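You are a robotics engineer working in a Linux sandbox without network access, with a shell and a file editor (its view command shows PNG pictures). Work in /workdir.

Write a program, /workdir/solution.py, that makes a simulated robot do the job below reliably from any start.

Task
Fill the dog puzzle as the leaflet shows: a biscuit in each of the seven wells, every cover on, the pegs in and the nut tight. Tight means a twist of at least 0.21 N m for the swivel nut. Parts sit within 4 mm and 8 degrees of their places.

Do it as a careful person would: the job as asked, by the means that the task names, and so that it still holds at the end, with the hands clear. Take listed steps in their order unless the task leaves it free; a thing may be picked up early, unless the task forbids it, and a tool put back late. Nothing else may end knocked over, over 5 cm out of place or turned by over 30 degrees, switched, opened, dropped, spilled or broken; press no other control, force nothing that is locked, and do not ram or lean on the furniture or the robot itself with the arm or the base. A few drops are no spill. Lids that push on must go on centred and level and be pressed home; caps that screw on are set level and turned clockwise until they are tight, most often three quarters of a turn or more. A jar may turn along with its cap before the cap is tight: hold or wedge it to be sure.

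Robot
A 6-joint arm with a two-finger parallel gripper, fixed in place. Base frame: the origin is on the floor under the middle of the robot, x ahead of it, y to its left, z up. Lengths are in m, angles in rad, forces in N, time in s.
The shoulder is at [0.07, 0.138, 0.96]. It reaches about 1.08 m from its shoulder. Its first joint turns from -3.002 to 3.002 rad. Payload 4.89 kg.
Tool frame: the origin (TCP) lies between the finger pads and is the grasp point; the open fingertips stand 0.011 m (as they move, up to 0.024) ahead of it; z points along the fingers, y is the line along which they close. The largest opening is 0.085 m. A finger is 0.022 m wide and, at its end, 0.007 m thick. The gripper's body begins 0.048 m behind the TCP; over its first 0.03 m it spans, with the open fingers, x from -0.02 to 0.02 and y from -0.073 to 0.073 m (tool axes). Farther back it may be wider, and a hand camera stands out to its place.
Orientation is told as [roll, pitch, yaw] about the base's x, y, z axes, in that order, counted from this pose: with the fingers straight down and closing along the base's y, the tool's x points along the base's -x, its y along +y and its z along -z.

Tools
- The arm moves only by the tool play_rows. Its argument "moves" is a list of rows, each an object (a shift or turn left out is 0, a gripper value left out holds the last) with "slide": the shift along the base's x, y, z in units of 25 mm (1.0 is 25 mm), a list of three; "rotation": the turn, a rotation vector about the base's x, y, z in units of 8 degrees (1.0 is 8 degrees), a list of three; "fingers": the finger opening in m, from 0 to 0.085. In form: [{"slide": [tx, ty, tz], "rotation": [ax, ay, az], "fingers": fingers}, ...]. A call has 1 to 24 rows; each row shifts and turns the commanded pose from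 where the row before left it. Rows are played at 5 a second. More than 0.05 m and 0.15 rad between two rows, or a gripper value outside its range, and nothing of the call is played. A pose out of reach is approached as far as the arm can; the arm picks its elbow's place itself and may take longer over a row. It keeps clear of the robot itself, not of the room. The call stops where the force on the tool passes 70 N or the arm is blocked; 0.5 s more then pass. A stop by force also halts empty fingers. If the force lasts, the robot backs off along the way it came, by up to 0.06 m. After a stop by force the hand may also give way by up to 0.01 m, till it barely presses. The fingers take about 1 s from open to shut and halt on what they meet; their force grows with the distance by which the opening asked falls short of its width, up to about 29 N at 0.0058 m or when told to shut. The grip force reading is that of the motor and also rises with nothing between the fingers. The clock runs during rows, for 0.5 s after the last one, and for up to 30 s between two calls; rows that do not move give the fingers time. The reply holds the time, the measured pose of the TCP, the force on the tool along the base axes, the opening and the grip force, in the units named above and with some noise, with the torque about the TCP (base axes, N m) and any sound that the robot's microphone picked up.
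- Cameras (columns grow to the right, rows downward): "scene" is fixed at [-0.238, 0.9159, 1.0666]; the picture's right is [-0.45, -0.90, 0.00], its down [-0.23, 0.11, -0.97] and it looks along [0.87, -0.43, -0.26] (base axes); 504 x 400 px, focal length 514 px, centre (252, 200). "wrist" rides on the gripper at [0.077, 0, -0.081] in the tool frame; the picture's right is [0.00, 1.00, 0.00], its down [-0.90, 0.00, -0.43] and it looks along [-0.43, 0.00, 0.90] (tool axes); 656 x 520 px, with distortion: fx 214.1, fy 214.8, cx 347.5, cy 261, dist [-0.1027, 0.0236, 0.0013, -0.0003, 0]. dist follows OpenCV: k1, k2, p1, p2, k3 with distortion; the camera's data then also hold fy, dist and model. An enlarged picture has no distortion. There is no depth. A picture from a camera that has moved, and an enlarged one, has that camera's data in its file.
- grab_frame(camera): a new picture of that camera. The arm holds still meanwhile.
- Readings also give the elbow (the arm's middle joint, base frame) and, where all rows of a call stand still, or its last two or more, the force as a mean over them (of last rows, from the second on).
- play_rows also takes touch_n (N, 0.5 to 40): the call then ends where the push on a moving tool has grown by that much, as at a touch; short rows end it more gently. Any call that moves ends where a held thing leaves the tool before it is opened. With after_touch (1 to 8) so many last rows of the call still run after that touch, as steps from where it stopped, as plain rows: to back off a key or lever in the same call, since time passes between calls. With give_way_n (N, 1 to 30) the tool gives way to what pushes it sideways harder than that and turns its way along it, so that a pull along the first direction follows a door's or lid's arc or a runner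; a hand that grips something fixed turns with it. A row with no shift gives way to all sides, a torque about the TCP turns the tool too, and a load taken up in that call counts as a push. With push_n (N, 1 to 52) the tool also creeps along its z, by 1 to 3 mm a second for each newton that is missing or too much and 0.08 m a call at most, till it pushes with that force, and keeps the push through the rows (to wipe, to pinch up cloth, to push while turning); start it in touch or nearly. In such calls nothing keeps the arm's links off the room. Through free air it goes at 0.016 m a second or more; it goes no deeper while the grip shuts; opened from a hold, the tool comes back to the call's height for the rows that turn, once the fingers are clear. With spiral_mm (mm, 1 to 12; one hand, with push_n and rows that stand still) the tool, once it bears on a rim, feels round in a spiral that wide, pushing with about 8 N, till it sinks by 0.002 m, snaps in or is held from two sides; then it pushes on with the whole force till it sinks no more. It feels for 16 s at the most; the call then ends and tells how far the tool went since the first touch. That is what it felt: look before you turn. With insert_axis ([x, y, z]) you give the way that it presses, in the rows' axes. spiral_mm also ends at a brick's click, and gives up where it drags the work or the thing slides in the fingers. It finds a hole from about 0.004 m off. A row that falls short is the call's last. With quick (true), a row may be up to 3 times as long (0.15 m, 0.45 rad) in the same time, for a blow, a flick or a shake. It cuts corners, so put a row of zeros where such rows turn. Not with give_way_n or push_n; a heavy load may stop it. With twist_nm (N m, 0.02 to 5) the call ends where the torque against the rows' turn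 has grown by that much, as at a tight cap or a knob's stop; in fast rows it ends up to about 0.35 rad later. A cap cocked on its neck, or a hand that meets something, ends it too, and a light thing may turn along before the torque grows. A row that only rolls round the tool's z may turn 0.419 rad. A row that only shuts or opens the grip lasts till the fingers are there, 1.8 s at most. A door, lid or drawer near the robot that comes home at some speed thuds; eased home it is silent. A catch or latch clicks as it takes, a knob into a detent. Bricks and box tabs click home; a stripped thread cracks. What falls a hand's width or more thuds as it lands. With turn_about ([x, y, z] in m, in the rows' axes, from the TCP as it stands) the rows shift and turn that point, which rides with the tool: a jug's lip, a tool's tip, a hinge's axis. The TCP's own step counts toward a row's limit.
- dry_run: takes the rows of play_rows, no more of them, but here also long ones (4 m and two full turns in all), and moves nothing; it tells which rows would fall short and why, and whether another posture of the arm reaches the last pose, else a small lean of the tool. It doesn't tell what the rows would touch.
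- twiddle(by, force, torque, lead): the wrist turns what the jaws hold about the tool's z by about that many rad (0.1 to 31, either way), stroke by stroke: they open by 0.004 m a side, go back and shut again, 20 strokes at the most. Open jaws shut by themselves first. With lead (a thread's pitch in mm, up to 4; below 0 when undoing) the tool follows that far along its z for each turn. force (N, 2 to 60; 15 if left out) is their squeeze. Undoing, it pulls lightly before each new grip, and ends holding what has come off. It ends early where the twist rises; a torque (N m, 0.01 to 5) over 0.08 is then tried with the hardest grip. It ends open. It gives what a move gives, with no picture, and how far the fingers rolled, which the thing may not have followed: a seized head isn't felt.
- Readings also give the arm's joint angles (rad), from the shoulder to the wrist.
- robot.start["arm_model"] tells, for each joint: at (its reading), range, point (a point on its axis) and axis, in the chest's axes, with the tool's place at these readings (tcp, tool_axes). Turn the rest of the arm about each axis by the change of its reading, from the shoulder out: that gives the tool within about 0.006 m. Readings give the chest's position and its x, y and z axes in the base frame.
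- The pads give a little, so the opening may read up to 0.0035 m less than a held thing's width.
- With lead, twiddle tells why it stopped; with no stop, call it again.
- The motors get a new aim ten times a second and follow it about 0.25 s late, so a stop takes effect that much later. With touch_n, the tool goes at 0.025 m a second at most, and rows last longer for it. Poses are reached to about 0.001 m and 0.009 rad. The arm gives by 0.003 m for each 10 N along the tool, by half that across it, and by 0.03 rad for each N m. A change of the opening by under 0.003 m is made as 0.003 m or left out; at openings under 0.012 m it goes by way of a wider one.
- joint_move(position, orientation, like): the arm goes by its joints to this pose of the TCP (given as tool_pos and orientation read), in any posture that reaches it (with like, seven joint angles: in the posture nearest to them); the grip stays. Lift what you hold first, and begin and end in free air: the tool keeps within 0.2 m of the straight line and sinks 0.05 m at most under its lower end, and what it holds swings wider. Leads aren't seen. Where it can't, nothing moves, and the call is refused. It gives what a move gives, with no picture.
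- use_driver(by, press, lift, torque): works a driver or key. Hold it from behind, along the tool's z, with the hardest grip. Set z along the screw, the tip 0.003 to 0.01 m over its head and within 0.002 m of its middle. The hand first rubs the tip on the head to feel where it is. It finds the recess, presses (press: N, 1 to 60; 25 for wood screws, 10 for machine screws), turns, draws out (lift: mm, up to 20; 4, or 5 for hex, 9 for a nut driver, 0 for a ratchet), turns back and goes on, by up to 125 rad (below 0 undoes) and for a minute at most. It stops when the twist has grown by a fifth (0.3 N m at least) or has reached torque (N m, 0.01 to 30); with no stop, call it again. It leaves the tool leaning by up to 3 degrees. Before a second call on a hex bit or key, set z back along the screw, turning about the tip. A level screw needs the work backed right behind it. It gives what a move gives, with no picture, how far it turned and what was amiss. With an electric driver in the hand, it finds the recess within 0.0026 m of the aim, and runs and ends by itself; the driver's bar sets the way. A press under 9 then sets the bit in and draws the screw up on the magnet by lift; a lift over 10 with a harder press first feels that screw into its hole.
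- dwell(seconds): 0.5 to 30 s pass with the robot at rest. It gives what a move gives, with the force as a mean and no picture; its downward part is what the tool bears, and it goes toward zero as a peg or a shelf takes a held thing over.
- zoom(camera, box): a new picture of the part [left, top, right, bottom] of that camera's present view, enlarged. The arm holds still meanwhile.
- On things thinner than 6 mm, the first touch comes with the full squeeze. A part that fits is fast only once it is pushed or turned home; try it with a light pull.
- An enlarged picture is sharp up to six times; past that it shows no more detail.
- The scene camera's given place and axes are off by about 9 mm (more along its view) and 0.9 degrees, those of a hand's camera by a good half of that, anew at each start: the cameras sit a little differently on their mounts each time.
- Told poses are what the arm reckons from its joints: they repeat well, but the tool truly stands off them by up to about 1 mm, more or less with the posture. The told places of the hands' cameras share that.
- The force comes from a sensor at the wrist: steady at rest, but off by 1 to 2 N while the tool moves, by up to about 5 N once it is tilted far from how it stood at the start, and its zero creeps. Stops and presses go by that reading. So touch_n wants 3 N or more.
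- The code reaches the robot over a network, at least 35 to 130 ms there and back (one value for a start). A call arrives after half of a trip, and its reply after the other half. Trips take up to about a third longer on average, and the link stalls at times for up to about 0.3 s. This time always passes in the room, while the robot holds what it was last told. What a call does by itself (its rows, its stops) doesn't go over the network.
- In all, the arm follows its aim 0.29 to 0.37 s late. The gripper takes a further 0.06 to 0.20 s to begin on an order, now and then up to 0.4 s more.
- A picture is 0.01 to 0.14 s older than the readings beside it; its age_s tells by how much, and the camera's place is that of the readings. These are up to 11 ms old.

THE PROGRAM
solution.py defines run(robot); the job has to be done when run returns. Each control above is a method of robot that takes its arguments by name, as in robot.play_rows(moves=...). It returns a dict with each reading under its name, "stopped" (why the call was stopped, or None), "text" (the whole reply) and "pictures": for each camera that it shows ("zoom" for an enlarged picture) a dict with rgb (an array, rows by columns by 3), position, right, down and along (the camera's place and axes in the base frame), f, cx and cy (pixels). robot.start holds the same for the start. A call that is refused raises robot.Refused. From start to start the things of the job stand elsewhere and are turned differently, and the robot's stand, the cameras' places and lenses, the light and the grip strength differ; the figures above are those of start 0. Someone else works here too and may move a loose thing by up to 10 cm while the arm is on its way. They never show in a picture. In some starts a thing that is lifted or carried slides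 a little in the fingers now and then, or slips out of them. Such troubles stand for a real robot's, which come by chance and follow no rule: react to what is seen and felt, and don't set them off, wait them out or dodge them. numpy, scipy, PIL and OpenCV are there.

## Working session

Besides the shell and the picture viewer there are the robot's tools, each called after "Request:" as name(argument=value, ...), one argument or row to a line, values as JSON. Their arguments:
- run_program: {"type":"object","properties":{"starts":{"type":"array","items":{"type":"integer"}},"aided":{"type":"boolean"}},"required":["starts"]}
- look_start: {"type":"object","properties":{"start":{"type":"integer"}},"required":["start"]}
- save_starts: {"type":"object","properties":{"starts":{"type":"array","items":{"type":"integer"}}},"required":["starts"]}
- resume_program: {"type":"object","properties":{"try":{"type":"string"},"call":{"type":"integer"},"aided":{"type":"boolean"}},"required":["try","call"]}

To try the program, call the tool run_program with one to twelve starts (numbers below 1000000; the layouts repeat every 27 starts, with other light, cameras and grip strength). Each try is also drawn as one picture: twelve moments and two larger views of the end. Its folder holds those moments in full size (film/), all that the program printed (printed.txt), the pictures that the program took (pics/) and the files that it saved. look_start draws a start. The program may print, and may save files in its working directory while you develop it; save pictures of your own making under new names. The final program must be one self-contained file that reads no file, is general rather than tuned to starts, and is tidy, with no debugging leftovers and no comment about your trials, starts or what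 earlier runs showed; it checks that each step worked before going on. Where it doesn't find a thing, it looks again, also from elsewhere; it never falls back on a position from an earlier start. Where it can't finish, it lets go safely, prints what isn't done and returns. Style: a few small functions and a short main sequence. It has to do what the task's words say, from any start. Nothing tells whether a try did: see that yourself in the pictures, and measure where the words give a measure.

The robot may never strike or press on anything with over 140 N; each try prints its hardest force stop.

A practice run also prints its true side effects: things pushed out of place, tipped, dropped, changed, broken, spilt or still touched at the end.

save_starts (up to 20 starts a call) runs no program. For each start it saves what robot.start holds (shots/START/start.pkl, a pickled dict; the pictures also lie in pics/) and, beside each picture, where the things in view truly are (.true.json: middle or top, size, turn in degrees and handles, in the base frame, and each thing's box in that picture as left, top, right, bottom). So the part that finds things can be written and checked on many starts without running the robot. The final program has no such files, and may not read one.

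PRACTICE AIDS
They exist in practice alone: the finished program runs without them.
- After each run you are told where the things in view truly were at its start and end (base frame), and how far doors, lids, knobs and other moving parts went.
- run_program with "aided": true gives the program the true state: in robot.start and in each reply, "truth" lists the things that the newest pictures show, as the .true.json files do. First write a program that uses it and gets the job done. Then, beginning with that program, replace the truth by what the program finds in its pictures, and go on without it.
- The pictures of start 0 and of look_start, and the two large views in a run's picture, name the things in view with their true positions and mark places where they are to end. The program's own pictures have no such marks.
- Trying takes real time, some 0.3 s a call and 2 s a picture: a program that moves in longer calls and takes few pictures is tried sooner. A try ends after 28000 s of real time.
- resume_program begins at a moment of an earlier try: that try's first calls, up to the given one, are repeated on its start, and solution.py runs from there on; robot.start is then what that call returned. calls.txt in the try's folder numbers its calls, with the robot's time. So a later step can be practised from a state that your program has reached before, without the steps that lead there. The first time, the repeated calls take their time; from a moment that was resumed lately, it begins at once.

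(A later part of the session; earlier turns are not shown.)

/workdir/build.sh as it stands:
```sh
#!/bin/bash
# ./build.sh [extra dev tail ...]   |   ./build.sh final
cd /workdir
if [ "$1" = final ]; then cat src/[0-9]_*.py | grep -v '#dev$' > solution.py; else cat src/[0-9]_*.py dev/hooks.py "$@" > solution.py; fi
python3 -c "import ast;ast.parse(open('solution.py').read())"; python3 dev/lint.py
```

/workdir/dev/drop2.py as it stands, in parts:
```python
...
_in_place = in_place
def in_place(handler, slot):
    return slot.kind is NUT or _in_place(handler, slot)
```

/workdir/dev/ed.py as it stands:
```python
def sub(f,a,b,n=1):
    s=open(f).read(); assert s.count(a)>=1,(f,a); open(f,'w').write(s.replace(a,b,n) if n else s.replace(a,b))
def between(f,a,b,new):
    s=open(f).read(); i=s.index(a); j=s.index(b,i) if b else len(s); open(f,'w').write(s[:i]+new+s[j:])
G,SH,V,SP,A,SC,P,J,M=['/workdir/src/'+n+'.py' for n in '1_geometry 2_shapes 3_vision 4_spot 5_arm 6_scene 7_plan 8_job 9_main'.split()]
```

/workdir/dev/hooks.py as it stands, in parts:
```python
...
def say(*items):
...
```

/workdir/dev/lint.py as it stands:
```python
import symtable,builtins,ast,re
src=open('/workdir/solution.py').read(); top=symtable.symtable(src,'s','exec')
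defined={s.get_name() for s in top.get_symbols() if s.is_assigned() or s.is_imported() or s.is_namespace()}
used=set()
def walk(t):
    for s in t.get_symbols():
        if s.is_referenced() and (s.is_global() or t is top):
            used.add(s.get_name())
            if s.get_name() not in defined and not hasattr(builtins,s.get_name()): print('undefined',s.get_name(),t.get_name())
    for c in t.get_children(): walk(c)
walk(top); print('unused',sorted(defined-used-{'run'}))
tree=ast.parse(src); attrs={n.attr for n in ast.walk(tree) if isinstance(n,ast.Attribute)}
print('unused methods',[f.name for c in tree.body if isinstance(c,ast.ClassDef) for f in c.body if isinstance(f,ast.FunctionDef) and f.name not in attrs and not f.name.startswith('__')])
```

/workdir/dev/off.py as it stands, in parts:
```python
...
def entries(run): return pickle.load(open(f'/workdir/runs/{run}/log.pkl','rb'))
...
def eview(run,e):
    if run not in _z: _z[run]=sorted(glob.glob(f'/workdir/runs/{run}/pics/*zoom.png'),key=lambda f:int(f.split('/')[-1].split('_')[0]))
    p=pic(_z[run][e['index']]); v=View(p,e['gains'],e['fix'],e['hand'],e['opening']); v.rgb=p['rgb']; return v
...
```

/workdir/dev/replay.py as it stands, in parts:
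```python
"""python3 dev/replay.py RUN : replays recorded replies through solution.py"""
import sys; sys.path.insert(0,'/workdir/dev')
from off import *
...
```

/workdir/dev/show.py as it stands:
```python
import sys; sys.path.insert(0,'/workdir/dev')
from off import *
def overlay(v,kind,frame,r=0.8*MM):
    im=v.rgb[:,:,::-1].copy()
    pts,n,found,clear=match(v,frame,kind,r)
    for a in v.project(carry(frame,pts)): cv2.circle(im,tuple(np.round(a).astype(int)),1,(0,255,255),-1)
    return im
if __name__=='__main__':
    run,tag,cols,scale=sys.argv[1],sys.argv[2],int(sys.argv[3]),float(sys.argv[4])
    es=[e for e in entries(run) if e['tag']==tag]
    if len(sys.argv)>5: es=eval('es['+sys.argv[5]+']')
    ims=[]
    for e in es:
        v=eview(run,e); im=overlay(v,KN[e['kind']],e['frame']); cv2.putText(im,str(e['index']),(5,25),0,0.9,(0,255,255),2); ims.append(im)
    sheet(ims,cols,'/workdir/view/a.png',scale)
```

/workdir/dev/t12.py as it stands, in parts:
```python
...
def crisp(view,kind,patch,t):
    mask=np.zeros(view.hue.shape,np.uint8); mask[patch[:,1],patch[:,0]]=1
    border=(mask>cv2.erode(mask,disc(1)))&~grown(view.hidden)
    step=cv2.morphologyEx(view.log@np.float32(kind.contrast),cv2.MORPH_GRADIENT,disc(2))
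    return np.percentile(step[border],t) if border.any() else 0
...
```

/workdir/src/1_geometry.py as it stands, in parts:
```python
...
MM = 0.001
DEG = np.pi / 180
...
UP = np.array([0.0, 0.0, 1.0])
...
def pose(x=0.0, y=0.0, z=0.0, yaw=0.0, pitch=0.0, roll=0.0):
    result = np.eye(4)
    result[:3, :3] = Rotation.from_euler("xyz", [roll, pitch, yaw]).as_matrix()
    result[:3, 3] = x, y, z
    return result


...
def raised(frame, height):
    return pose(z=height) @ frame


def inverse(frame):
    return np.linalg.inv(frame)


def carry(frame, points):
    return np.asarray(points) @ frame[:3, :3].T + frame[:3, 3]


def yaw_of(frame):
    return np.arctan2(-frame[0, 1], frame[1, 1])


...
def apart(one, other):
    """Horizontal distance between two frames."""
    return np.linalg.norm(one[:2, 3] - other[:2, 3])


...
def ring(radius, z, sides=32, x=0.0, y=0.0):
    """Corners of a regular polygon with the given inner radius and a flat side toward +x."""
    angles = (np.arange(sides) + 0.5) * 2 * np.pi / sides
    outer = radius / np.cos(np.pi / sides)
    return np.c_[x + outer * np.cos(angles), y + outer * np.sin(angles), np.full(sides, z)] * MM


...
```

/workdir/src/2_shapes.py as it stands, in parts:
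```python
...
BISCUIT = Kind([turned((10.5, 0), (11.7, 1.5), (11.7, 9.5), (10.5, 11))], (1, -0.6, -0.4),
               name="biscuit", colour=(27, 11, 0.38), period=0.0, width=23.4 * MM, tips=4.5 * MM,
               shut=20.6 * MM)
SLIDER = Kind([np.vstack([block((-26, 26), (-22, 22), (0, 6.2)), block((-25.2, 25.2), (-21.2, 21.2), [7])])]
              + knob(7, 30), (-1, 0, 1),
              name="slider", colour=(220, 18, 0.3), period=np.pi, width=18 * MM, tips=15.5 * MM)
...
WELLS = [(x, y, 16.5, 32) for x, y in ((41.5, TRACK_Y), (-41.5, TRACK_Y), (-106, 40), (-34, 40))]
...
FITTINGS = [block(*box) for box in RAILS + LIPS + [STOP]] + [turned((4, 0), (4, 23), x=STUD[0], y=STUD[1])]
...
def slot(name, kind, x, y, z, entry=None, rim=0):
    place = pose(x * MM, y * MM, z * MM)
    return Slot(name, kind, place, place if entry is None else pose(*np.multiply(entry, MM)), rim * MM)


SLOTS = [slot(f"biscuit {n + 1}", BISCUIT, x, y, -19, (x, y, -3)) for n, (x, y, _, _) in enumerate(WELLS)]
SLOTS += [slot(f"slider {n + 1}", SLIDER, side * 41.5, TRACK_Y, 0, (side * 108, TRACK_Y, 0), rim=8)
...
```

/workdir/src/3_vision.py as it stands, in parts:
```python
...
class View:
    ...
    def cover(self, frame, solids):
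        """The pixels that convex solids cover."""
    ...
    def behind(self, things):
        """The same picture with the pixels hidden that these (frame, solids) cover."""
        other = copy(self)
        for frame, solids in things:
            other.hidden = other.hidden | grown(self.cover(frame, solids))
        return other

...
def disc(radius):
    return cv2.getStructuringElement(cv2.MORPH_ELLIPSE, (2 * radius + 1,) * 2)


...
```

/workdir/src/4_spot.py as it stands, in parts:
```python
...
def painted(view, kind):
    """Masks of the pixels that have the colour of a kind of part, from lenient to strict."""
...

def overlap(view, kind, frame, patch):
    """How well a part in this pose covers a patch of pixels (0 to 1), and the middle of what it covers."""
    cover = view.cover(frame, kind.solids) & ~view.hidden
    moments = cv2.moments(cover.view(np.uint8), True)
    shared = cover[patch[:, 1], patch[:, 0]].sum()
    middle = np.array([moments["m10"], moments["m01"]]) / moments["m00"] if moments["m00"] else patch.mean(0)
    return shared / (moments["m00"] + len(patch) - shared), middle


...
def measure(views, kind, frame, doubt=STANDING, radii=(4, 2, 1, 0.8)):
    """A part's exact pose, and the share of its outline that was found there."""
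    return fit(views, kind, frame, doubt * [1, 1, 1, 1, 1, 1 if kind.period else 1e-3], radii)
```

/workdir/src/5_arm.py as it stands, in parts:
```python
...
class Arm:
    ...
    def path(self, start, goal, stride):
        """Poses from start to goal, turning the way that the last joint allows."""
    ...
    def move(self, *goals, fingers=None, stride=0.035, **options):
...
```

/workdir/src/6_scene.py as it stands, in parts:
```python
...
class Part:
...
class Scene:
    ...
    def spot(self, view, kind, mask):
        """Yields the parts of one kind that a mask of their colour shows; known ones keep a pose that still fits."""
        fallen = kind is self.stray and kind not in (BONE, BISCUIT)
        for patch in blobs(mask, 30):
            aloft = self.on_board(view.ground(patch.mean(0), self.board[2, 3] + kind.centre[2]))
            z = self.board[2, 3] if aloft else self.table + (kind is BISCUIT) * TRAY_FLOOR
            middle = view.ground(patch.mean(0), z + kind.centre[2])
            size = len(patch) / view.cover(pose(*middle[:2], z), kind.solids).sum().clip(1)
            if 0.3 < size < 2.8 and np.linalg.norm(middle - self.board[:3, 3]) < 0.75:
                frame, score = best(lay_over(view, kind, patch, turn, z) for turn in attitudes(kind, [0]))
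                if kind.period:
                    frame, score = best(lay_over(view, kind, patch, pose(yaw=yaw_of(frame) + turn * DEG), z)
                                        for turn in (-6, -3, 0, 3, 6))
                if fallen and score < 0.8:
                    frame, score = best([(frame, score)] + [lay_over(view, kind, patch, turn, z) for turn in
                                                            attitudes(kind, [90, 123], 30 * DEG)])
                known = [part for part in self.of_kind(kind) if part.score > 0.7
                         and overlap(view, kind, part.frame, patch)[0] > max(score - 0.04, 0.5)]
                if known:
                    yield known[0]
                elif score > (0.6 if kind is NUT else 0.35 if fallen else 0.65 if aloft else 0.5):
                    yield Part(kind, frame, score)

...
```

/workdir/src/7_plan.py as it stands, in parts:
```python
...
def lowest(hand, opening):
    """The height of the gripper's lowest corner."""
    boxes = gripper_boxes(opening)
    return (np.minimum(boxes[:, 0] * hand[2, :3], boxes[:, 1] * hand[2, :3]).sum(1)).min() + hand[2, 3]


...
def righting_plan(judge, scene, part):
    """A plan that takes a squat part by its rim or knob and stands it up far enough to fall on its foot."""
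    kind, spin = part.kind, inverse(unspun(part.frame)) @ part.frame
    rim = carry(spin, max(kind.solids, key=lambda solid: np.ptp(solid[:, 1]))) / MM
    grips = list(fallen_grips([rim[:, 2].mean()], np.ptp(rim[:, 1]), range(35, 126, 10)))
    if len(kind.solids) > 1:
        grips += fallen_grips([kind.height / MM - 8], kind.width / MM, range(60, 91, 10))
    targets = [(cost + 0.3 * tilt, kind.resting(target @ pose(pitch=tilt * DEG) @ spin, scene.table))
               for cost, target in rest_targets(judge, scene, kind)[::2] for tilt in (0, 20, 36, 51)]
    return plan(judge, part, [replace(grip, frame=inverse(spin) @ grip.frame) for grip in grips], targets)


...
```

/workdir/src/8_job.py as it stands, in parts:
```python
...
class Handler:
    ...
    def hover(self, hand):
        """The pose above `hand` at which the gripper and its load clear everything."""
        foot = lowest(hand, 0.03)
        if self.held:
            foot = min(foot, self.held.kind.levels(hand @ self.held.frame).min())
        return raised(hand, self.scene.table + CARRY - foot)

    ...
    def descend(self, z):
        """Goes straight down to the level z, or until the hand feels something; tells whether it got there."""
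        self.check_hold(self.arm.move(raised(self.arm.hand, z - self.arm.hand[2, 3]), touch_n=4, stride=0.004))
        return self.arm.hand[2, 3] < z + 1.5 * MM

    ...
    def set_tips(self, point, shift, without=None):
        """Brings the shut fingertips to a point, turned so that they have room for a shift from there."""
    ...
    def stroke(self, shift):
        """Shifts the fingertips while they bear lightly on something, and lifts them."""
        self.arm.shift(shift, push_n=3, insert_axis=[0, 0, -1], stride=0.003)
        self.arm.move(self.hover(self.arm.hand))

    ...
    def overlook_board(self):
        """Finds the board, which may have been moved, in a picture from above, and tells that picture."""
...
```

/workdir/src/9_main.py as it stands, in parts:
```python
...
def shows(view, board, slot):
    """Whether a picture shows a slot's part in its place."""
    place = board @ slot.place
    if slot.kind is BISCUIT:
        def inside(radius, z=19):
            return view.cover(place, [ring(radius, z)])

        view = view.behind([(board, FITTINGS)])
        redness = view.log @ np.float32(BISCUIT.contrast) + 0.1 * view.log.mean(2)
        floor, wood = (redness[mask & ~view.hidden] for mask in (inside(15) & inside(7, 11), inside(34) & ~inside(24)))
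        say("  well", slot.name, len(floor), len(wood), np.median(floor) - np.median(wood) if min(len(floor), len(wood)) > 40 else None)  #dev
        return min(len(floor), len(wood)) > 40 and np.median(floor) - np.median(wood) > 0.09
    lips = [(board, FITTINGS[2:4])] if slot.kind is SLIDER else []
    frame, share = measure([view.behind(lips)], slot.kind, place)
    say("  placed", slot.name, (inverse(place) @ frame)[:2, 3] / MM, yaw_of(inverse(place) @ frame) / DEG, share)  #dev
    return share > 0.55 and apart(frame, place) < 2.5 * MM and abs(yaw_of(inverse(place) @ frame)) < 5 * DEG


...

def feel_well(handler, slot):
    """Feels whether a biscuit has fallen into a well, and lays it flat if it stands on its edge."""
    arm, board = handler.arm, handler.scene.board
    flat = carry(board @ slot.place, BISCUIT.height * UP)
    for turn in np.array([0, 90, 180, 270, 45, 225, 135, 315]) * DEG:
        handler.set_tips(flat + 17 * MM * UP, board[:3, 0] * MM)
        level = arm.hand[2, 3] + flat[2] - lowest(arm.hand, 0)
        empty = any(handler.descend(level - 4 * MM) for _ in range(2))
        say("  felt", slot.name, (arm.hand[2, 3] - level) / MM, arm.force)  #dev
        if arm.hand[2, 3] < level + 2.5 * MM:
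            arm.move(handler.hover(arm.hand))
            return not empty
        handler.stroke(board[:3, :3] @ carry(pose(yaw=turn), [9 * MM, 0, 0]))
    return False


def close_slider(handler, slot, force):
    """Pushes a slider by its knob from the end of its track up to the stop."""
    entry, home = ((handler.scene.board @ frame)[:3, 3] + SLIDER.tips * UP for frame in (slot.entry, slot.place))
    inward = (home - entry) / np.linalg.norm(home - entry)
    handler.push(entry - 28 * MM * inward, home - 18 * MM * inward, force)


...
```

```bash
cd /workdir; cat > /tmp/e6.py <<'E'
import sys; sys.path.insert(0,'/workdir/dev')
from ed import *
sub(SH,'''SLOTS = [slot(f"biscuit {n + 1}", BISCUIT, x, y, -19, (x, y, -3)) for n, (x, y, _, _) in enumerate(WELLS)]''',
'''SLOTS = [slot(f"biscuit {n + 1}", BISCUIT, x, y, -depth, (x, y, -3))
         for n, ((x, y, _, _), depth) in enumerate(zip(WELLS, [15] * 4 + [19] * 3))]''')
sub(SP,'''def overlap(''','''def crisp(view, kind, patch):
    """Whether a patch ends sharply, as a part does and a shadow or the grain of wood does not."""
    mask = np.zeros(view.hue.shape, np.uint8)
    mask[patch[:, 1], patch[:, 0]] = 1
    steps = cv2.morphologyEx(view.log @ np.float32(kind.contrast), cv2.MORPH_GRADIENT, disc(2))
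    return np.percentile(steps[mask > cv2.erode(mask, disc(1))], 40) > 0.12


def overlap(''')
sub(SC,"yield Part(kind, frame, score)","yield Part(kind, frame, score if crisp(view, kind, patch) else score - 0.35)")
between(M,"    if slot.kind is BISCUIT:\n        def inside","        say(\"  well\"",'''    if slot.kind is BISCUIT:
        view, mouth = view.behind([(board, FITTINGS)]), raised(place, -slot.place[2, 3])
        inner, near, far = (view.cover(mouth, [ring(radius, 0)]) for radius in (15, 24, 34))
        redness = view.log @ np.float32(BISCUIT.contrast) + 0.1 * view.log.mean(2)
        top = view.cover(place, [ring(7, BISCUIT.height / MM)])
        floor, wood = (redness[mask & ~view.hidden] for mask in (inner & top, far & ~near))
''')
between(M,"    lips = [(board","def in_place(",'''    view = view.behind([(board, FITTINGS[2:4])] if slot.kind is SLIDER else [])
    frame, share = measure([view], slot.kind, place)
    coloured = painted(view, slot.kind)[0][view.cover(frame, slot.kind.solids) & ~view.hidden]
    say("  placed", slot.name, (inverse(place) @ frame)[:2, 3] / MM, yaw_of(inverse(place) @ frame) / DEG, share, coloured.sum() / max(len(coloured), 1))  #dev
    return (share > 0.55 and coloured.sum() > 0.4 * len(coloured)
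            and apart(frame, place) < 2.5 * MM and abs(yaw_of(inverse(place) @ frame)) < 5 * DEG)


''')
between(M,"def feel_well(","def close_slider(",'''def feel_well(handler, slot):
    """Feels whether a biscuit has fallen into a well, and lays it flat if it stands on its edge."""
    arm, scene = handler.arm, handler.scene
    for turn in np.array([0, 90, 180, 270, 45, 225]) * DEG:
        top = carry(scene.board @ slot.place, BISCUIT.height * UP)
        handler.set_tips(top + 17 * MM * UP, scene.board[:3, 0] * MM)
        flat = arm.hand[2, 3] + top[2] - lowest(arm.hand, 0)
        empty = any(handler.descend(flat - 4 * MM) for _ in range(2))
        say("  felt", slot.name, (arm.hand[2, 3] - flat) / MM, arm.force)  #dev
        if arm.hand[2, 3] < flat + 2.5 * MM:
            arm.move(handler.hover(arm.hand))
            return not empty
        handler.stroke(scene.board[:3, :3] @ carry(pose(yaw=turn), [9 * MM, 0, 0]))
        handler.overlook_board()
    return False


''')
sub(P,"range(60, 91, 10))","range(60, 91, 10), lifts=(0, 2))")
E
python3 /tmp/e6.py; ./build.sh; cat > dev/t13.py <<'E'
import sys,re; sys.path.insert(0,'/workdir/dev')
from show import *
SL={s.name:s for s in SLOTS}; vals=[]
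S.say=lambda *a: vals.append(a)
import collections; R=collections.defaultdict(list)
for run in [r.split('/')[-1] for r in sorted(glob.glob('/workdir/runs/017*'))]:
    for e in entries(run):
        if e['tag']=='placed':
            ok=S.shows(eview(run,e),e['board'],SL[e['slot']]); R[e['kind']].append((bool(ok),round(float(vals[-1][-1]),2)))
for k,v in R.items(): print(k,len(v),sum(a for a,b in v),sorted(b for a,b in v)[:6])
# survey: are all real parts still sure?
from replay import *
E
python3 dev/t13.py; cat dev/replay.py | head -30
```

```text
unused ['_', '_note']
unused methods []
biscuit 84 84 [0.14, 0.15, 0.15, 0.15, 0.16, 0.16]
slider 25 24 [0.95, 0.97, 0.97, 0.97, 0.97, 0.97]
bone 12 12 [0.97, 0.98, 0.98, 0.98, 0.98, 0.98]
peg 75 72 [0.0, 0.52, 0.67, 0.68, 0.69, 0.7]
nut 12 12 [0.77, 0.77, 0.78, 0.78, 0.79, 0.79]
round lid 28 24 [0.0, 0.88, 0.92, 0.98, 0.99, 0.99]
square lid 25 24 [0.89, 0.91, 0.92, 0.92, 0.92, 0.92]
hexagonal lid 24 24 [0.66, 0.83, 0.84, 0.85, 0.92, 0.93]
"""python3 dev/replay.py RUN : replays recorded replies through solution.py"""
import sys; sys.path.insert(0,'/workdir/dev')
from off import *
class End(Exception): pass
class Fake:
    class Refused(Exception): pass
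    def __init__(s,run):
        f=open(f'/workdir/runs/{run}/replies.pkl','rb'); s.start=pickle.load(f); s.calls=[]
        try:
            while True: s.calls.append(pickle.load(f))
        except EOFError: pass
        s.Z=sorted(glob.glob(f'/workdir/runs/{run}/pics/*zoom.png'),key=lambda f:int(f.split('/')[-1].split('_')[0])); s.i=0; s.z=0
    def __getattr__(s,name):
        def call(**a):
            # skip surplus or missing plain moves so that small changes keep in step
            if name=='play_rows' and s.i<len(s.calls) and s.calls[s.i][0]!='play_rows': return s.last
            while name!='play_rows' and s.i<len(s.calls) and s.calls[s.i][0]=='play_rows': s.i+=1
            if s.i>=len(s.calls) or s.calls[s.i][0]!=name: raise End(f'{s.i} {name}')
            r=s.calls[s.i][2]; s.i+=1
            if name=='zoom': r['pictures']['zoom']['rgb']=cv2.imread(s.Z[s.z])[:,:,::-1].copy(); s.z+=1
            else: s.last=r
            return r
        return call
def replay(run):
    S.QUIET=True
    try: S.run(Fake(run))
    except End as e: print('END',e)
if __name__=='__main__': replay(sys.argv[1])
```

```bash
cd /workdir && ls && cat build.sh && wc -l src/*.py && ls runs 2>/dev/null | tail -30
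```

```text
build.sh
dev
pics
runs
shots
solution.py
src
start0
view
#!/bin/bash
# ./build.sh [extra dev tail ...]   |   ./build.sh final
cd /workdir
if [ "$1" = final ]; then cat src/[0-9]_*.py | grep -v '#dev$' > solution.py; else cat src/[0-9]_*.py dev/hooks.py "$@" > solution.py; fi
python3 -c "import ast;ast.parse(open('solution.py').read())"; python3 dev/lint.py
  120 src/1_geometry.py
  147 src/2_shapes.py
  241 src/3_vision.py
  111 src/4_spot.py
  133 src/5_arm.py
  143 src/6_scene.py
  197 src/7_plan.py
  382 src/8_job.py
  201 src/9_main.py
 1675 total
015_start4
015_start6
015_start8
015_start9
016_start1
016_start10
016_start11
016_start13
016_start6
016_start8
017_start28
017_start30
017_start31
017_start32
017_start33
017_start35
017_start36
017_start37
017_start41
017_start42
017_start44
017_start46
018_start10
018_start11
018_start13
018_start29
018_start39
018_start43
018_start45
018_start8
```

```bash
cd /workdir && ./build.sh final && sed -n 1,520p solution.py
```

```text
unused ['_']
unused methods []
"""Fill the dog puzzle in the leaflet's order: biscuits, sliders, bone, pegs, nut, lids.

The hand camera is calibrated on the board. Every part is found by its colour and measured by
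fitting its outline, on the table, in the hand and in its place; the last step in is by feel.

Poses are 4 x 4 matrices. The "hand" frame is the tool frame with z pointing up the fingers and
the camera on its -x side. A part's frame lies in the middle of its foot, the board's in the
middle of its top. Shapes are given in mm, all else in m.
"""
from contextlib import suppress
from copy import copy
from dataclasses import dataclass, field, replace
from itertools import chain, product
from operator import itemgetter

import cv2
import numpy as np
from scipy.ndimage import map_coordinates, uniform_filter1d
from scipy.optimize import least_squares
from scipy.spatial.transform import Rotation

MM = 0.001
DEG = np.pi / 180
CELL = 4 * MM        # of maps of the table
UP = np.array([0.0, 0.0, 1.0])


class Setback(Exception):
    """A step did not work out; it may be tried again."""


class Astray(Setback):
    """A part has fallen or been left somewhere near a point."""

    def __init__(self, text, point):
        super().__init__(text)
        self.point = point


class Failure(Exception):
    """The job cannot be finished."""


# ---------------------------------------------------------------- geometry

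def pose(x=0.0, y=0.0, z=0.0, yaw=0.0, pitch=0.0, roll=0.0):
    result = np.eye(4)
    result[:3, :3] = Rotation.from_euler("xyz", [roll, pitch, yaw]).as_matrix()
    result[:3, 3] = x, y, z
    return result


def nudged(frame, step):
    """The frame shifted by step[:3] and turned by step[3:6], both in its own axes."""
    change = np.eye(4)
    change[:3, :3] = cv2.Rodrigues(np.asarray(step[3:6], float))[0]
    change[:3, 3] = step[:3]
    return frame @ change


def raised(frame, height):
    return pose(z=height) @ frame


def inverse(frame):
    return np.linalg.inv(frame)


def carry(frame, points):
    return np.asarray(points) @ frame[:3, :3].T + frame[:3, 3]


def yaw_of(frame):
    return np.arctan2(-frame[0, 1], frame[1, 1])


def tilt_of(frame):
    return np.arccos(np.clip(frame[2, 2], -1, 1))


def unspun(frame):
    """The frame turned about its z until its x points down."""
    return pose(*frame[:3, 3], np.arctan2(frame[1, 2], frame[0, 2]), tilt_of(frame))


def apart(one, other):
    """Horizontal distance between two frames."""
    return np.linalg.norm(one[:2, 3] - other[:2, 3])


def wrap(angle, period=2 * np.pi):
    return (angle + period / 2) % period - period / 2


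def best(results):
    """The (thing, score) pair with the highest score."""
    return max(results, key=lambda result: result[1])


def ring(radius, z, sides=32, x=0.0, y=0.0):
    """Corners of a regular polygon with the given inner radius and a flat side toward +x."""
    angles = (np.arange(sides) + 0.5) * 2 * np.pi / sides
    outer = radius / np.cos(np.pi / sides)
    return np.c_[x + outer * np.cos(angles), y + outer * np.sin(angles), np.full(sides, z)] * MM


def turned(*profile, **where):
    """A convex solid from (radius, z) pairs."""
    return np.vstack([ring(radius, z, **where) for radius, z in profile])


def block(xs, ys, zs):
    return np.array([[x, y, z] for x in xs for y in ys for z in zs]) * MM


def grid(xs, ys, z, step=4.0):
    """Points that cover a level rectangle."""
    lines = [np.linspace(a, b, int((b - a) / step) + 2) for a, b in (xs, ys)]
    return block(*lines, [z])


# ---------------------------------------------------------------- the things of the job

@dataclass(eq=False)
class Shape:
    """Convex solids, the rims of holes, and the weights of log RGB that bring the outline out."""
    solids: list
    contrast: tuple
    rims: list = field(default_factory=list)


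@dataclass(eq=False, kw_only=True)
class Kind(Shape):
    """A kind of loose part and how it is gripped."""
    name: str
    colour: tuple       # hue, its spread, least saturation; None for black
    period: float       # the turn after which it looks the same; 0 for a round one
    width: float        # where it is gripped
    tips: float         # height of the fingertips over its foot in the grip
    shut: float = 0.0   # the opening asked for in the grip

    @property
    def height(self):
        return max(solid[:, 2].max() for solid in self.solids)

    @property
    def centre(self):
        """The middle of its bulk."""
        volumes = [np.ptp(solid, axis=0).prod() for solid in self.solids]
        return np.average([solid.mean(0) for solid in self.solids], axis=0, weights=volumes)

    @property
    def radius(self):
        return max(np.linalg.norm(solid[:, :2], axis=1).max() for solid in self.solids)

    def levels(self, frame):
        """The heights of its corners in a pose."""
        return carry(frame, np.vstack(self.solids))[:, 2]

    def resting(self, frame, z):
        """The pose raised or lowered until it rests on the level z."""
        return raised(frame, z - self.levels(frame).min())


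def knob(foot, top):
    return [turned((8, foot), (8, top - 5)),
            turned((8, top - 6.5), (8.9, top - 4.5), (8.9, top - 2), (8.4, top - 0.6), (7, top))]


def lid(name, colour, contrast, sides, plug, flange):
    solids = [turned((plug - 0.7, 0), (plug, 5.3), sides=sides),
              turned((flange, 5.3), (flange, 10.2), (flange - 0.8, 11), sides=sides)] + knob(11, 34)
    period = 2 * np.pi / sides if sides <= 6 else 0.0
    return Kind(solids, contrast, name=name, colour=colour, period=period, width=18 * MM, tips=16 * MM)


BISCUIT = Kind([turned((10.5, 0), (11.7, 1.5), (11.7, 9.5), (10.5, 11))], (1, -0.6, -0.4),
               name="biscuit", colour=(27, 11, 0.38), period=0.0, width=23.4 * MM, tips=4.5 * MM,
               shut=20.6 * MM)
SLIDER = Kind([np.vstack([block((-26, 26), (-22, 22), (0, 6.2)), block((-25.2, 25.2), (-21.2, 21.2), [7])])]
              + knob(7, 30), (-1, 0, 1),
              name="slider", colour=(220, 18, 0.3), period=np.pi, width=18 * MM, tips=15.5 * MM)
BONE = Kind([block((-73.5, 73.5), (-20, 20), (0, 9.7))]
            + [turned((16.9, 0), (16.9, 9.7), x=x, y=y) for x in (-63, 63) for y in (-16, 16)],
            (1, -0.6, -0.4), [ring(4.5, 9.2), ring(6.4, 9.2, x=-64)],
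            name="bone", colour=(23, 13, 0.42), period=2 * np.pi, width=40 * MM, tips=3.5 * MM)
PEG = Kind([turned((4.3, 0), (5.9, 1.8), (5.9, 18)),
            turned((8.2, 17.6), (9, 18.4), (9, 40.6), (7.9, 42.9), (5.6, 44))], (1, -1, 0),
           name="peg", colour=(1, 11, 0.35), period=0.0, width=18 * MM, tips=31.5 * MM)
NUT = Kind([turned((14.75, 0), (14.75, 15))], (-1 / 3, -1 / 3, -1 / 3),
           name="nut", colour=None, period=0.0, width=30 * MM, tips=4 * MM)
ROUND_LID = lid("round lid", (46, 8, 0.42), (0.5, 0.5, -1), 32, 17.8, 22.5)
SQUARE_LID = lid("square lid", (132, 25, 0.24), (-0.7, 1, -0.3), 4, 17, 21.5)
HEX_LID = lid("hexagonal lid", (268, 22, 0.28), (0.3, -1, 0.7), 6, 17, 21.3)
WOOD = (33, 10, 0.2)
STAND = Kind([block((-75, 75), (-22, 22), (0, 18))], (1, 0, -1),
             name="peg holder", colour=WOOD, period=np.pi, width=44 * MM, tips=0.0)
KINDS = [BONE, STAND, SLIDER, PEG, ROUND_LID, SQUARE_LID, HEX_LID, NUT, BISCUIT]
# The leaflet leans back along +x from the middle of its lower edge.
LEAFLET = np.vstack([block((0, 146), (-215, 215), [0]), block([146], (-215, 215), [270])])

TABLE_GUESS = 0.74              # a usual table's height; the true one is measured on the board
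BOARD_THICKNESS = 27 * MM
TRAY_FLOOR = 3.5 * MM
PITCH, TWIST = 1.25 * MM, 0.3   # of the stud's thread; the twist (N m) that the nut is tightened to
TRACK_Y, STUD = -62, (-70, 40)
# x, y, inner radius and sides of the wells and the peg holes
LID_WELLS = {ROUND_LID: (50, 64, 18.5, 32), SQUARE_LID: (89, 6, 17.5, 4), HEX_LID: (128, 64, 17.5, 6)}
WELLS = [(x, y, 16.5, 32) for x, y in ((41.5, TRACK_Y), (-41.5, TRACK_Y), (-106, 40), (-34, 40))]
WELLS += LID_WELLS.values()
PEG_HOLES = [(x, y, 6.3, 32) for x, y in ((78.5, TRACK_Y), (-78.5, TRACK_Y), (-134, 40))]
RAILS = [((-160, 160), (TRACK_Y + y - 5, TRACK_Y + y + 5), (0, 8)) for y in (-27.8, 27.8)]
LIPS = [((-68.5, 68.5), (TRACK_Y + y - 8.1, TRACK_Y + y + 8.1), (8, 12)) for y in (-24.7, 24.7)]
STOP = ((-15.5, 15.5), (TRACK_Y - 23, TRACK_Y + 23), (0, 8))
FITTINGS = [block(*box) for box in RAILS + LIPS + [STOP]] + [turned((4, 0), (4, 23), x=STUD[0], y=STUD[1])]
BOARD = Shape([block((-160, 160), (-100, 100), (-27, -0.3))] + FITTINGS[:4], (1, 0, -1),
              [ring(radius, -0.6, sides, x, y) for x, y, radius, sides in WELLS + PEG_HOLES])


@dataclass(eq=False)
class Slot:
    """Where on the board a part belongs, and where it is set down to get there."""
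    name: str
    kind: Kind
    place: np.ndarray
    entry: np.ndarray
    rim: float          # height over the board at which its foot could first catch


def slot(name, kind, x, y, z, entry=None, rim=0):
    place = pose(x * MM, y * MM, z * MM)
    return Slot(name, kind, place, place if entry is None else pose(*np.multiply(entry, MM)), rim * MM)


SLOTS = [slot(f"biscuit {n + 1}", BISCUIT, x, y, -depth, (x, y, -3))
         for n, ((x, y, _, _), depth) in enumerate(zip(WELLS, [15] * 4 + [19] * 3))]
SLOTS += [slot(f"slider {n + 1}", SLIDER, side * 41.5, TRACK_Y, 0, (side * 108, TRACK_Y, 0), rim=8)
          for n, side in enumerate((1, -1))]
SLOTS += [slot("bone", BONE, *STUD, 0, rim=23)]
SLOTS += [slot(f"peg {n + 1}", PEG, x, y, top - 18, rim=top)
          for n, ((x, y, _, _), top) in enumerate(zip(PEG_HOLES, (0, 0, 10)))]
SLOTS += [slot("nut", NUT, *STUD, 10, (*STUD, 17.5), rim=23)]
SLOTS += [slot(kind.name, kind, x, y, -6) for kind, (x, y, _, _) in LID_WELLS.items()]


def fingertips(opening):
    """How far the fingertips stand ahead of the TCP."""
    return 0.0242 - 0.0132 * ((opening - 0.012) / 0.073) ** 2


def gripper_solids(opening):
    """The gripper as the hand camera sees it, in the hand frame."""
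    half, tip = opening / 2 / MM, -fingertips(opening) / MM
    solids = [block((-30, 30), (-40, 40), (48, 62))]
    for side in (-1, 1):
        solids += [block((-11.5, 11.5), side * (half + np.array([0, 8.5])), (tip - 0.5, tip + 38)),
                   block((-8, 8), side * (half + np.array([6, 13.5])), (tip + 4, tip + 38)),
                   np.vstack([block((-18, 18), side * (half + np.array([0, 20])), [tip + 37]),
                              block((-20, 20), side * np.array([half * 0.4, half * 0.7 + 48]), [52])])]
    return solids


def gripper_boxes(opening):
    """Lowest and highest corners of boxes round the fingers, the wrist, its plug and the camera."""
    solids = gripper_solids(opening) + [block((-45, 45), (-45, 45), [75]), block((30, 65), (-20, 20), [52]),
                                        block((-108, -40), (-25, 25), [62])]
    return np.array([(solid.min(0), solid.max(0)) for solid in solids])

# ---------------------------------------------------------------- pictures

def camera_frame(picture):
    frame = np.eye(4)
    axes = np.column_stack([picture["right"], picture["down"], picture["along"]])
    frame[:3, :3] = Rotation.from_matrix(axes).as_matrix()
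    frame[:3, 3] = picture["position"]
    return frame


def white_balance(rgb):
    """Channel gains that make the dull parts of a picture grey."""
    pixels = rgb.reshape(-1, 3)[::7].astype(np.float32) + 1
    pixels = pixels[(pixels.min(1) > 50) & (pixels.max(1) < 230)]
    shares = pixels / pixels.mean(1, keepdims=True)
    dull = np.abs(shares - np.median(shares, 0)).max(1) < 0.06
    return (1 / np.median(shares[dull], 0)).astype(np.float32)


class View:
    """An undistorted picture, its camera, and what the gripper hides in it."""

    def __init__(self, picture, gains, fix=np.eye(4), hand=None, opening=0.0):
        self.told = camera_frame(picture)
        self.camera = self.told @ fix
        self.f = picture["f"]
        self.centre = np.array([picture["cx"], picture["cy"]]) - 0.5
        self.hand = hand
        rgb = cv2.GaussianBlur(picture["rgb"].astype(np.float32), (0, 0), 0.8) * gains
        self.log = np.log(rgb + 8)
        self.hue, self.saturation, self.value = cv2.split(cv2.cvtColor(rgb, cv2.COLOR_RGB2HSV))
        self.hidden = np.zeros(rgb.shape[:2], bool)
        if hand is not None:
            self.hidden = self.cover(hand, gripper_solids(opening))

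    def project(self, points, camera=None):
        camera = self.camera if camera is None else camera
        local = (np.asarray(points) - camera[:3, 3]) @ camera[:3, :3]
        return local[..., :2] / np.maximum(local[..., 2:], 0.004) * self.f + self.centre

    def ground(self, pixels, z):
        """Where the rays through these pixels meet the level z."""
        flat = (np.asarray(pixels, float) - self.centre) / self.f
        rays = np.concatenate([flat, np.ones_like(flat[..., :1])], -1) @ self.camera[:3, :3].T
        origin = self.camera[:3, 3]
        return origin + rays * (z - origin[2]) / np.minimum(rays[..., 2:], -0.02)

    def scale(self, point):
        """Pixels to the metre at a point."""
        return self.f / max((point - self.camera[:3, 3]) @ self.camera[:3, 2], 0.02)

    def cover(self, frame, solids):
        """The pixels that convex solids cover."""
        mask = np.zeros(self.hue.shape, np.uint8)
        for solid in solids:
            pixels = np.clip(self.project(carry(frame, solid)), -2e4, 2e4)
            hull = cv2.convexHull(np.round(pixels * 8).astype(np.int32))
            cv2.fillConvexPoly(mask, hull, 1, shift=3)
        return mask > 0

    def behind(self, things):
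        """The same picture with the pixels hidden that these (frame, solids) cover."""
        other = copy(self)
        for frame, solids in things:
            other.hidden = other.hidden | grown(self.cover(frame, solids))
        return other

    def sample(self, plane, pixels, outside=np.nan):
        where = [pixels[..., 1], pixels[..., 0]]
        return map_coordinates(plane.astype(np.float32), where, order=1, cval=outside)

    def coloured(self, colour):
        """The pixels of a colour, given as (hue, spread of the hue, least saturation)."""
        hue, spread, saturation = colour
        near = np.abs(wrap(self.hue - hue, 360)) < spread
        return near & (self.saturation > saturation) & (self.value > 18) & ~self.hidden


def disc(radius):
    return cv2.getStructuringElement(cv2.MORPH_ELLIPSE, (2 * radius + 1,) * 2)


def grown(mask):
    return cv2.dilate(mask.view(np.uint8), disc(2)) > 0


def filled(mask):
    mask = mask.astype(np.uint8)
    contours, _ = cv2.findContours(mask, cv2.RETR_EXTERNAL, cv2.CHAIN_APPROX_SIMPLE)
    return cv2.drawContours(mask, contours, -1, 1, cv2.FILLED) > 0


def blobs(mask, least=12):
    """The pixels (column, row) of each connected patch of a mask."""
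    count, labels, stats, _ = cv2.connectedComponentsWithStats(mask.astype(np.uint8))
    for label in range(1, count):
        left, top, width, height, area = stats[label]
        if area >= least:
            rows, columns = np.nonzero(labels[top:top + height, left:left + width] == label)
            yield np.c_[columns + left, rows + top]


# ---------------------------------------------------------------- fitting shapes to edges

def trace(view, frame, corners, spacing):
    """Points along a closed line, and the picture's directions across it toward the outside."""
    pixels = view.project(carry(frame, corners))
    sides = np.roll(pixels, -1, 0) - pixels
    lengths = np.linalg.norm(sides, axis=1) + 1e-9
    ends = np.cumsum(lengths)
    along = np.arange(spacing / 2, ends[-1], max(spacing, ends[-1] / 400))
    side = np.searchsorted(ends, along)
    rest = ((ends[side] - along) / lengths[side])[:, None]
    points = corners[side] * rest + np.roll(corners, -1, 0)[side] * (1 - rest)
    sense = np.sign(cv2.contourArea(pixels.astype(np.float32), oriented=True))
    return points, sense * np.c_[sides[side, 1], -sides[side, 0]] / lengths[side, None]


def outline(view, frame, solids, spacing):
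    """Points and outward directions of the outline that convex solids have together."""
    hulls = [solid[cv2.convexHull(view.project(carry(frame, solid)).astype(np.float32),
                                  returnPoints=False)[:, 0]] for solid in solids]
    points, normals = map(np.vstack, zip(*(trace(view, frame, hull, spacing) for hull in hulls)))
    beyond = view.project(carry(frame, points)) + 2.5 * normals
    free = view.sample(view.cover(frame, solids), beyond, 0) < 0.01
    return points[free], normals[free]


def seek(view, frame, points, normals, plane, radius):
    """Where `plane` falls most steeply along each normal; unseen points are left out."""
    steps = np.arange(-radius - 1, radius + 1.1, 0.5)
    pixels = view.project(carry(frame, points))
    lines = pixels[:, None] + normals[:, None] * steps[None, :, None]
    seen = view.sample(view.hidden, lines, 1).max(1, initial=0) < 0.5
    fall = -2 * np.gradient(view.sample(plane, lines[seen]), axis=1)
    best = (fall / (1 + (steps / (2 * radius)) ** 2))[:, 1:-1].argmax(1) + 1
    before, peak, after = (fall[np.arange(len(best)), best + k] for k in (-1, 0, 1))
    between = np.clip(0.5 * (before - after) / np.minimum(before - 2 * peak + after, -1e-6), -1, 1)
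    found = pixels[seen] + normals[seen] * (steps[best] + 0.5 * between)[:, None]
    return points[seen], normals[seen], found, peak > 0.022


def match(view, frame, shape, radius):
    """Pairs points of a shape's outline and hole rims with edges within `radius` (m) of them."""
    scale = view.scale(frame[:3, 3])
    reach, spacing = max(radius * scale, 2.0), np.clip(1.5 * MM * scale, 2.0, 7.0)
    contrast = view.log @ np.float32(shape.contrast)
    pairs = [seek(view, frame, *outline(view, frame, shape.solids, spacing), contrast, reach)]
    if shape.rims:
        rims = [trace(view, frame, rim, spacing / 2) for rim in shape.rims]
        points, normals = map(np.vstack, zip(*rims))
        pairs.append(seek(view, frame, points, -normals, view.log.mean(2), reach))
    return tuple(np.concatenate(column) for column in zip(*pairs))


def misfit(view, frame, pairs, camera=None):
    """Signed pixel distances between the shape and the edges paired with it."""
    points, normals, found, clear = pairs
    return ((view.project(carry(frame, points), camera) - found) * normals).sum(1)[clear]


def fit(views, shape, frame, doubt, radii):
    """The pose near `frame` that suits the pictures, and the share of the shape's edges found.

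    `doubt` tells how far each of the six coordinates may be off, `radii` how far from the shape
    its edges are sought in each round. Blur widens or narrows outlines; that is fitted too.
    """
    scales = [view.scale(frame[:3, 3]) for view in views]
    scale = np.mean(scales)
    doubt, step = np.r_[doubt, 0.03 * MM + 0.1 / scale], np.zeros(7)

    def errors(trial):
        return np.concatenate([misfit(view, nudged(frame, trial), pair) / own + trial[6]
                               for view, pair, own in zip(views, pairs, scales)])

    def costs(trial):
        ratios = errors(trial) / max(radius / 5, 0.5 / scale)
        return np.r_[np.sign(ratios) * np.sqrt(np.log1p(ratios ** 2)), 1.5 * trial / doubt]

    for radius in np.multiply(radii, MM):
        pairs = [match(view, nudged(frame, step), shape, radius) for view in views]
        clear = np.concatenate([pair[3] for pair in pairs])
        if clear.sum() < 12:
            return frame, 0.0
        step = least_squares(costs, step, x_scale=doubt, max_nfev=12).x
    return nudged(frame, step), (np.abs(errors(step)) < max(0.35 * MM, 1 / scale)).sum() / len(clear)


# ---------------------------------------------------------------- finding the board

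def wooden_slabs(view, z):
    """Rough poses of the wide wooden patches at level z, the largest in the picture first."""
    line = np.arange(-1.2, 1.2, CELL)
    floor = np.stack([*np.meshgrid(line, line), np.full((len(line),) * 2, z)], -1)
    wood = (view.sample(view.coloured(WOOD), view.project(floor), 0) > 0.5).astype(np.uint8)
    wood = cv2.morphologyEx(cv2.morphologyEx(wood, cv2.MORPH_CLOSE, disc(2)), cv2.MORPH_OPEN, disc(10))
    slabs = []
    for cells in blobs(wood, 0.025 / CELL ** 2):
        middle, sides, angle = cv2.minAreaRect(line[cells].astype(np.float32))
        frame = pose(*middle, z, (angle + 90 * (sides[0] < sides[1])) * DEG)
        slabs.append((len(cells) * view.scale(frame[:3, 3]) ** 3, frame))
    return [frame for _, frame in sorted(slabs, key=lambda slab: -slab[0])]


def find_board(view, z):
    """The board's pose from a picture that shows it from above, or None."""
    doubt = [20 * MM, 20 * MM, 10 * MM, 0.3 * DEG, 0.3 * DEG, 5 * DEG]
    for rough in wooden_slabs(view, z):
        frame, share = best(fit([view], BOARD, rough @ pose(yaw=turn), doubt, (20, 12, 6, 3, 2)) for turn in (0, np.pi))
        if share > 0.6:
            return level(frame)
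    return None


def level(frame):
    return pose(*frame[:3, 3], yaw_of(frame))


def calibrate(views, board):
    """The error of the hand camera's told place, the board's pose, and the share of edges found."""
    def unpack(values):
        return nudged(np.eye(4), values[:6]), board @ pose(*values[6:])

    values = np.zeros(10)
    doubt = np.r_[[6 * MM] * 3, [0.6 * DEG] * 3, [20 * MM] * 3, 3 * DEG]
    for radius in np.array([10, 6, 3, 1.5, 1.2]) * MM:
        fix, frame = unpack(values)
        for view in views:
            view.camera = view.told @ fix
        pairs = [match(view, frame, BOARD, radius) for view in views]

        def errors(trial):
            fix, frame = unpack(trial)
            return np.concatenate([misfit(view, frame, pair, view.told @ fix) / view.scale(frame[:3, 3])
                                   for view, pair in zip(views, pairs)])

        values = least_squares(lambda trial: np.r_[errors(trial) / (radius / 4), trial / doubt],
                               values, x_scale=doubt, loss="cauchy").x
    share = (np.abs(errors(values)) < 0.8 * MM).sum() / max(sum(len(pair[3]) for pair in pairs), 1)
    return *unpack(values), share


# ---------------------------------------------------------------- finding the leaflet and the parts

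def find_leaflet(views, board, base):
    """The pose of the leaflet's lower edge, a step from grey to white behind the board, or None."""
    away = np.arctan2(*(board[:2, 3] - base[:2])[::-1])
    planes = [np.where(view.hidden, np.nan, view.log.min(2)) for view in views]
    depths, widths = np.arange(0.08, 0.45, CELL), np.arange(-0.5, 0.5, CELL)
    floor = np.stack([*np.meshgrid(depths, widths, indexing="ij"), np.zeros((len(depths), len(widths)))], -1)
    length, options = int(np.ptp(LEAFLET[:, 1]) / CELL), []
    for turn in np.arange(-50, 50, 1.0) * DEG:
```

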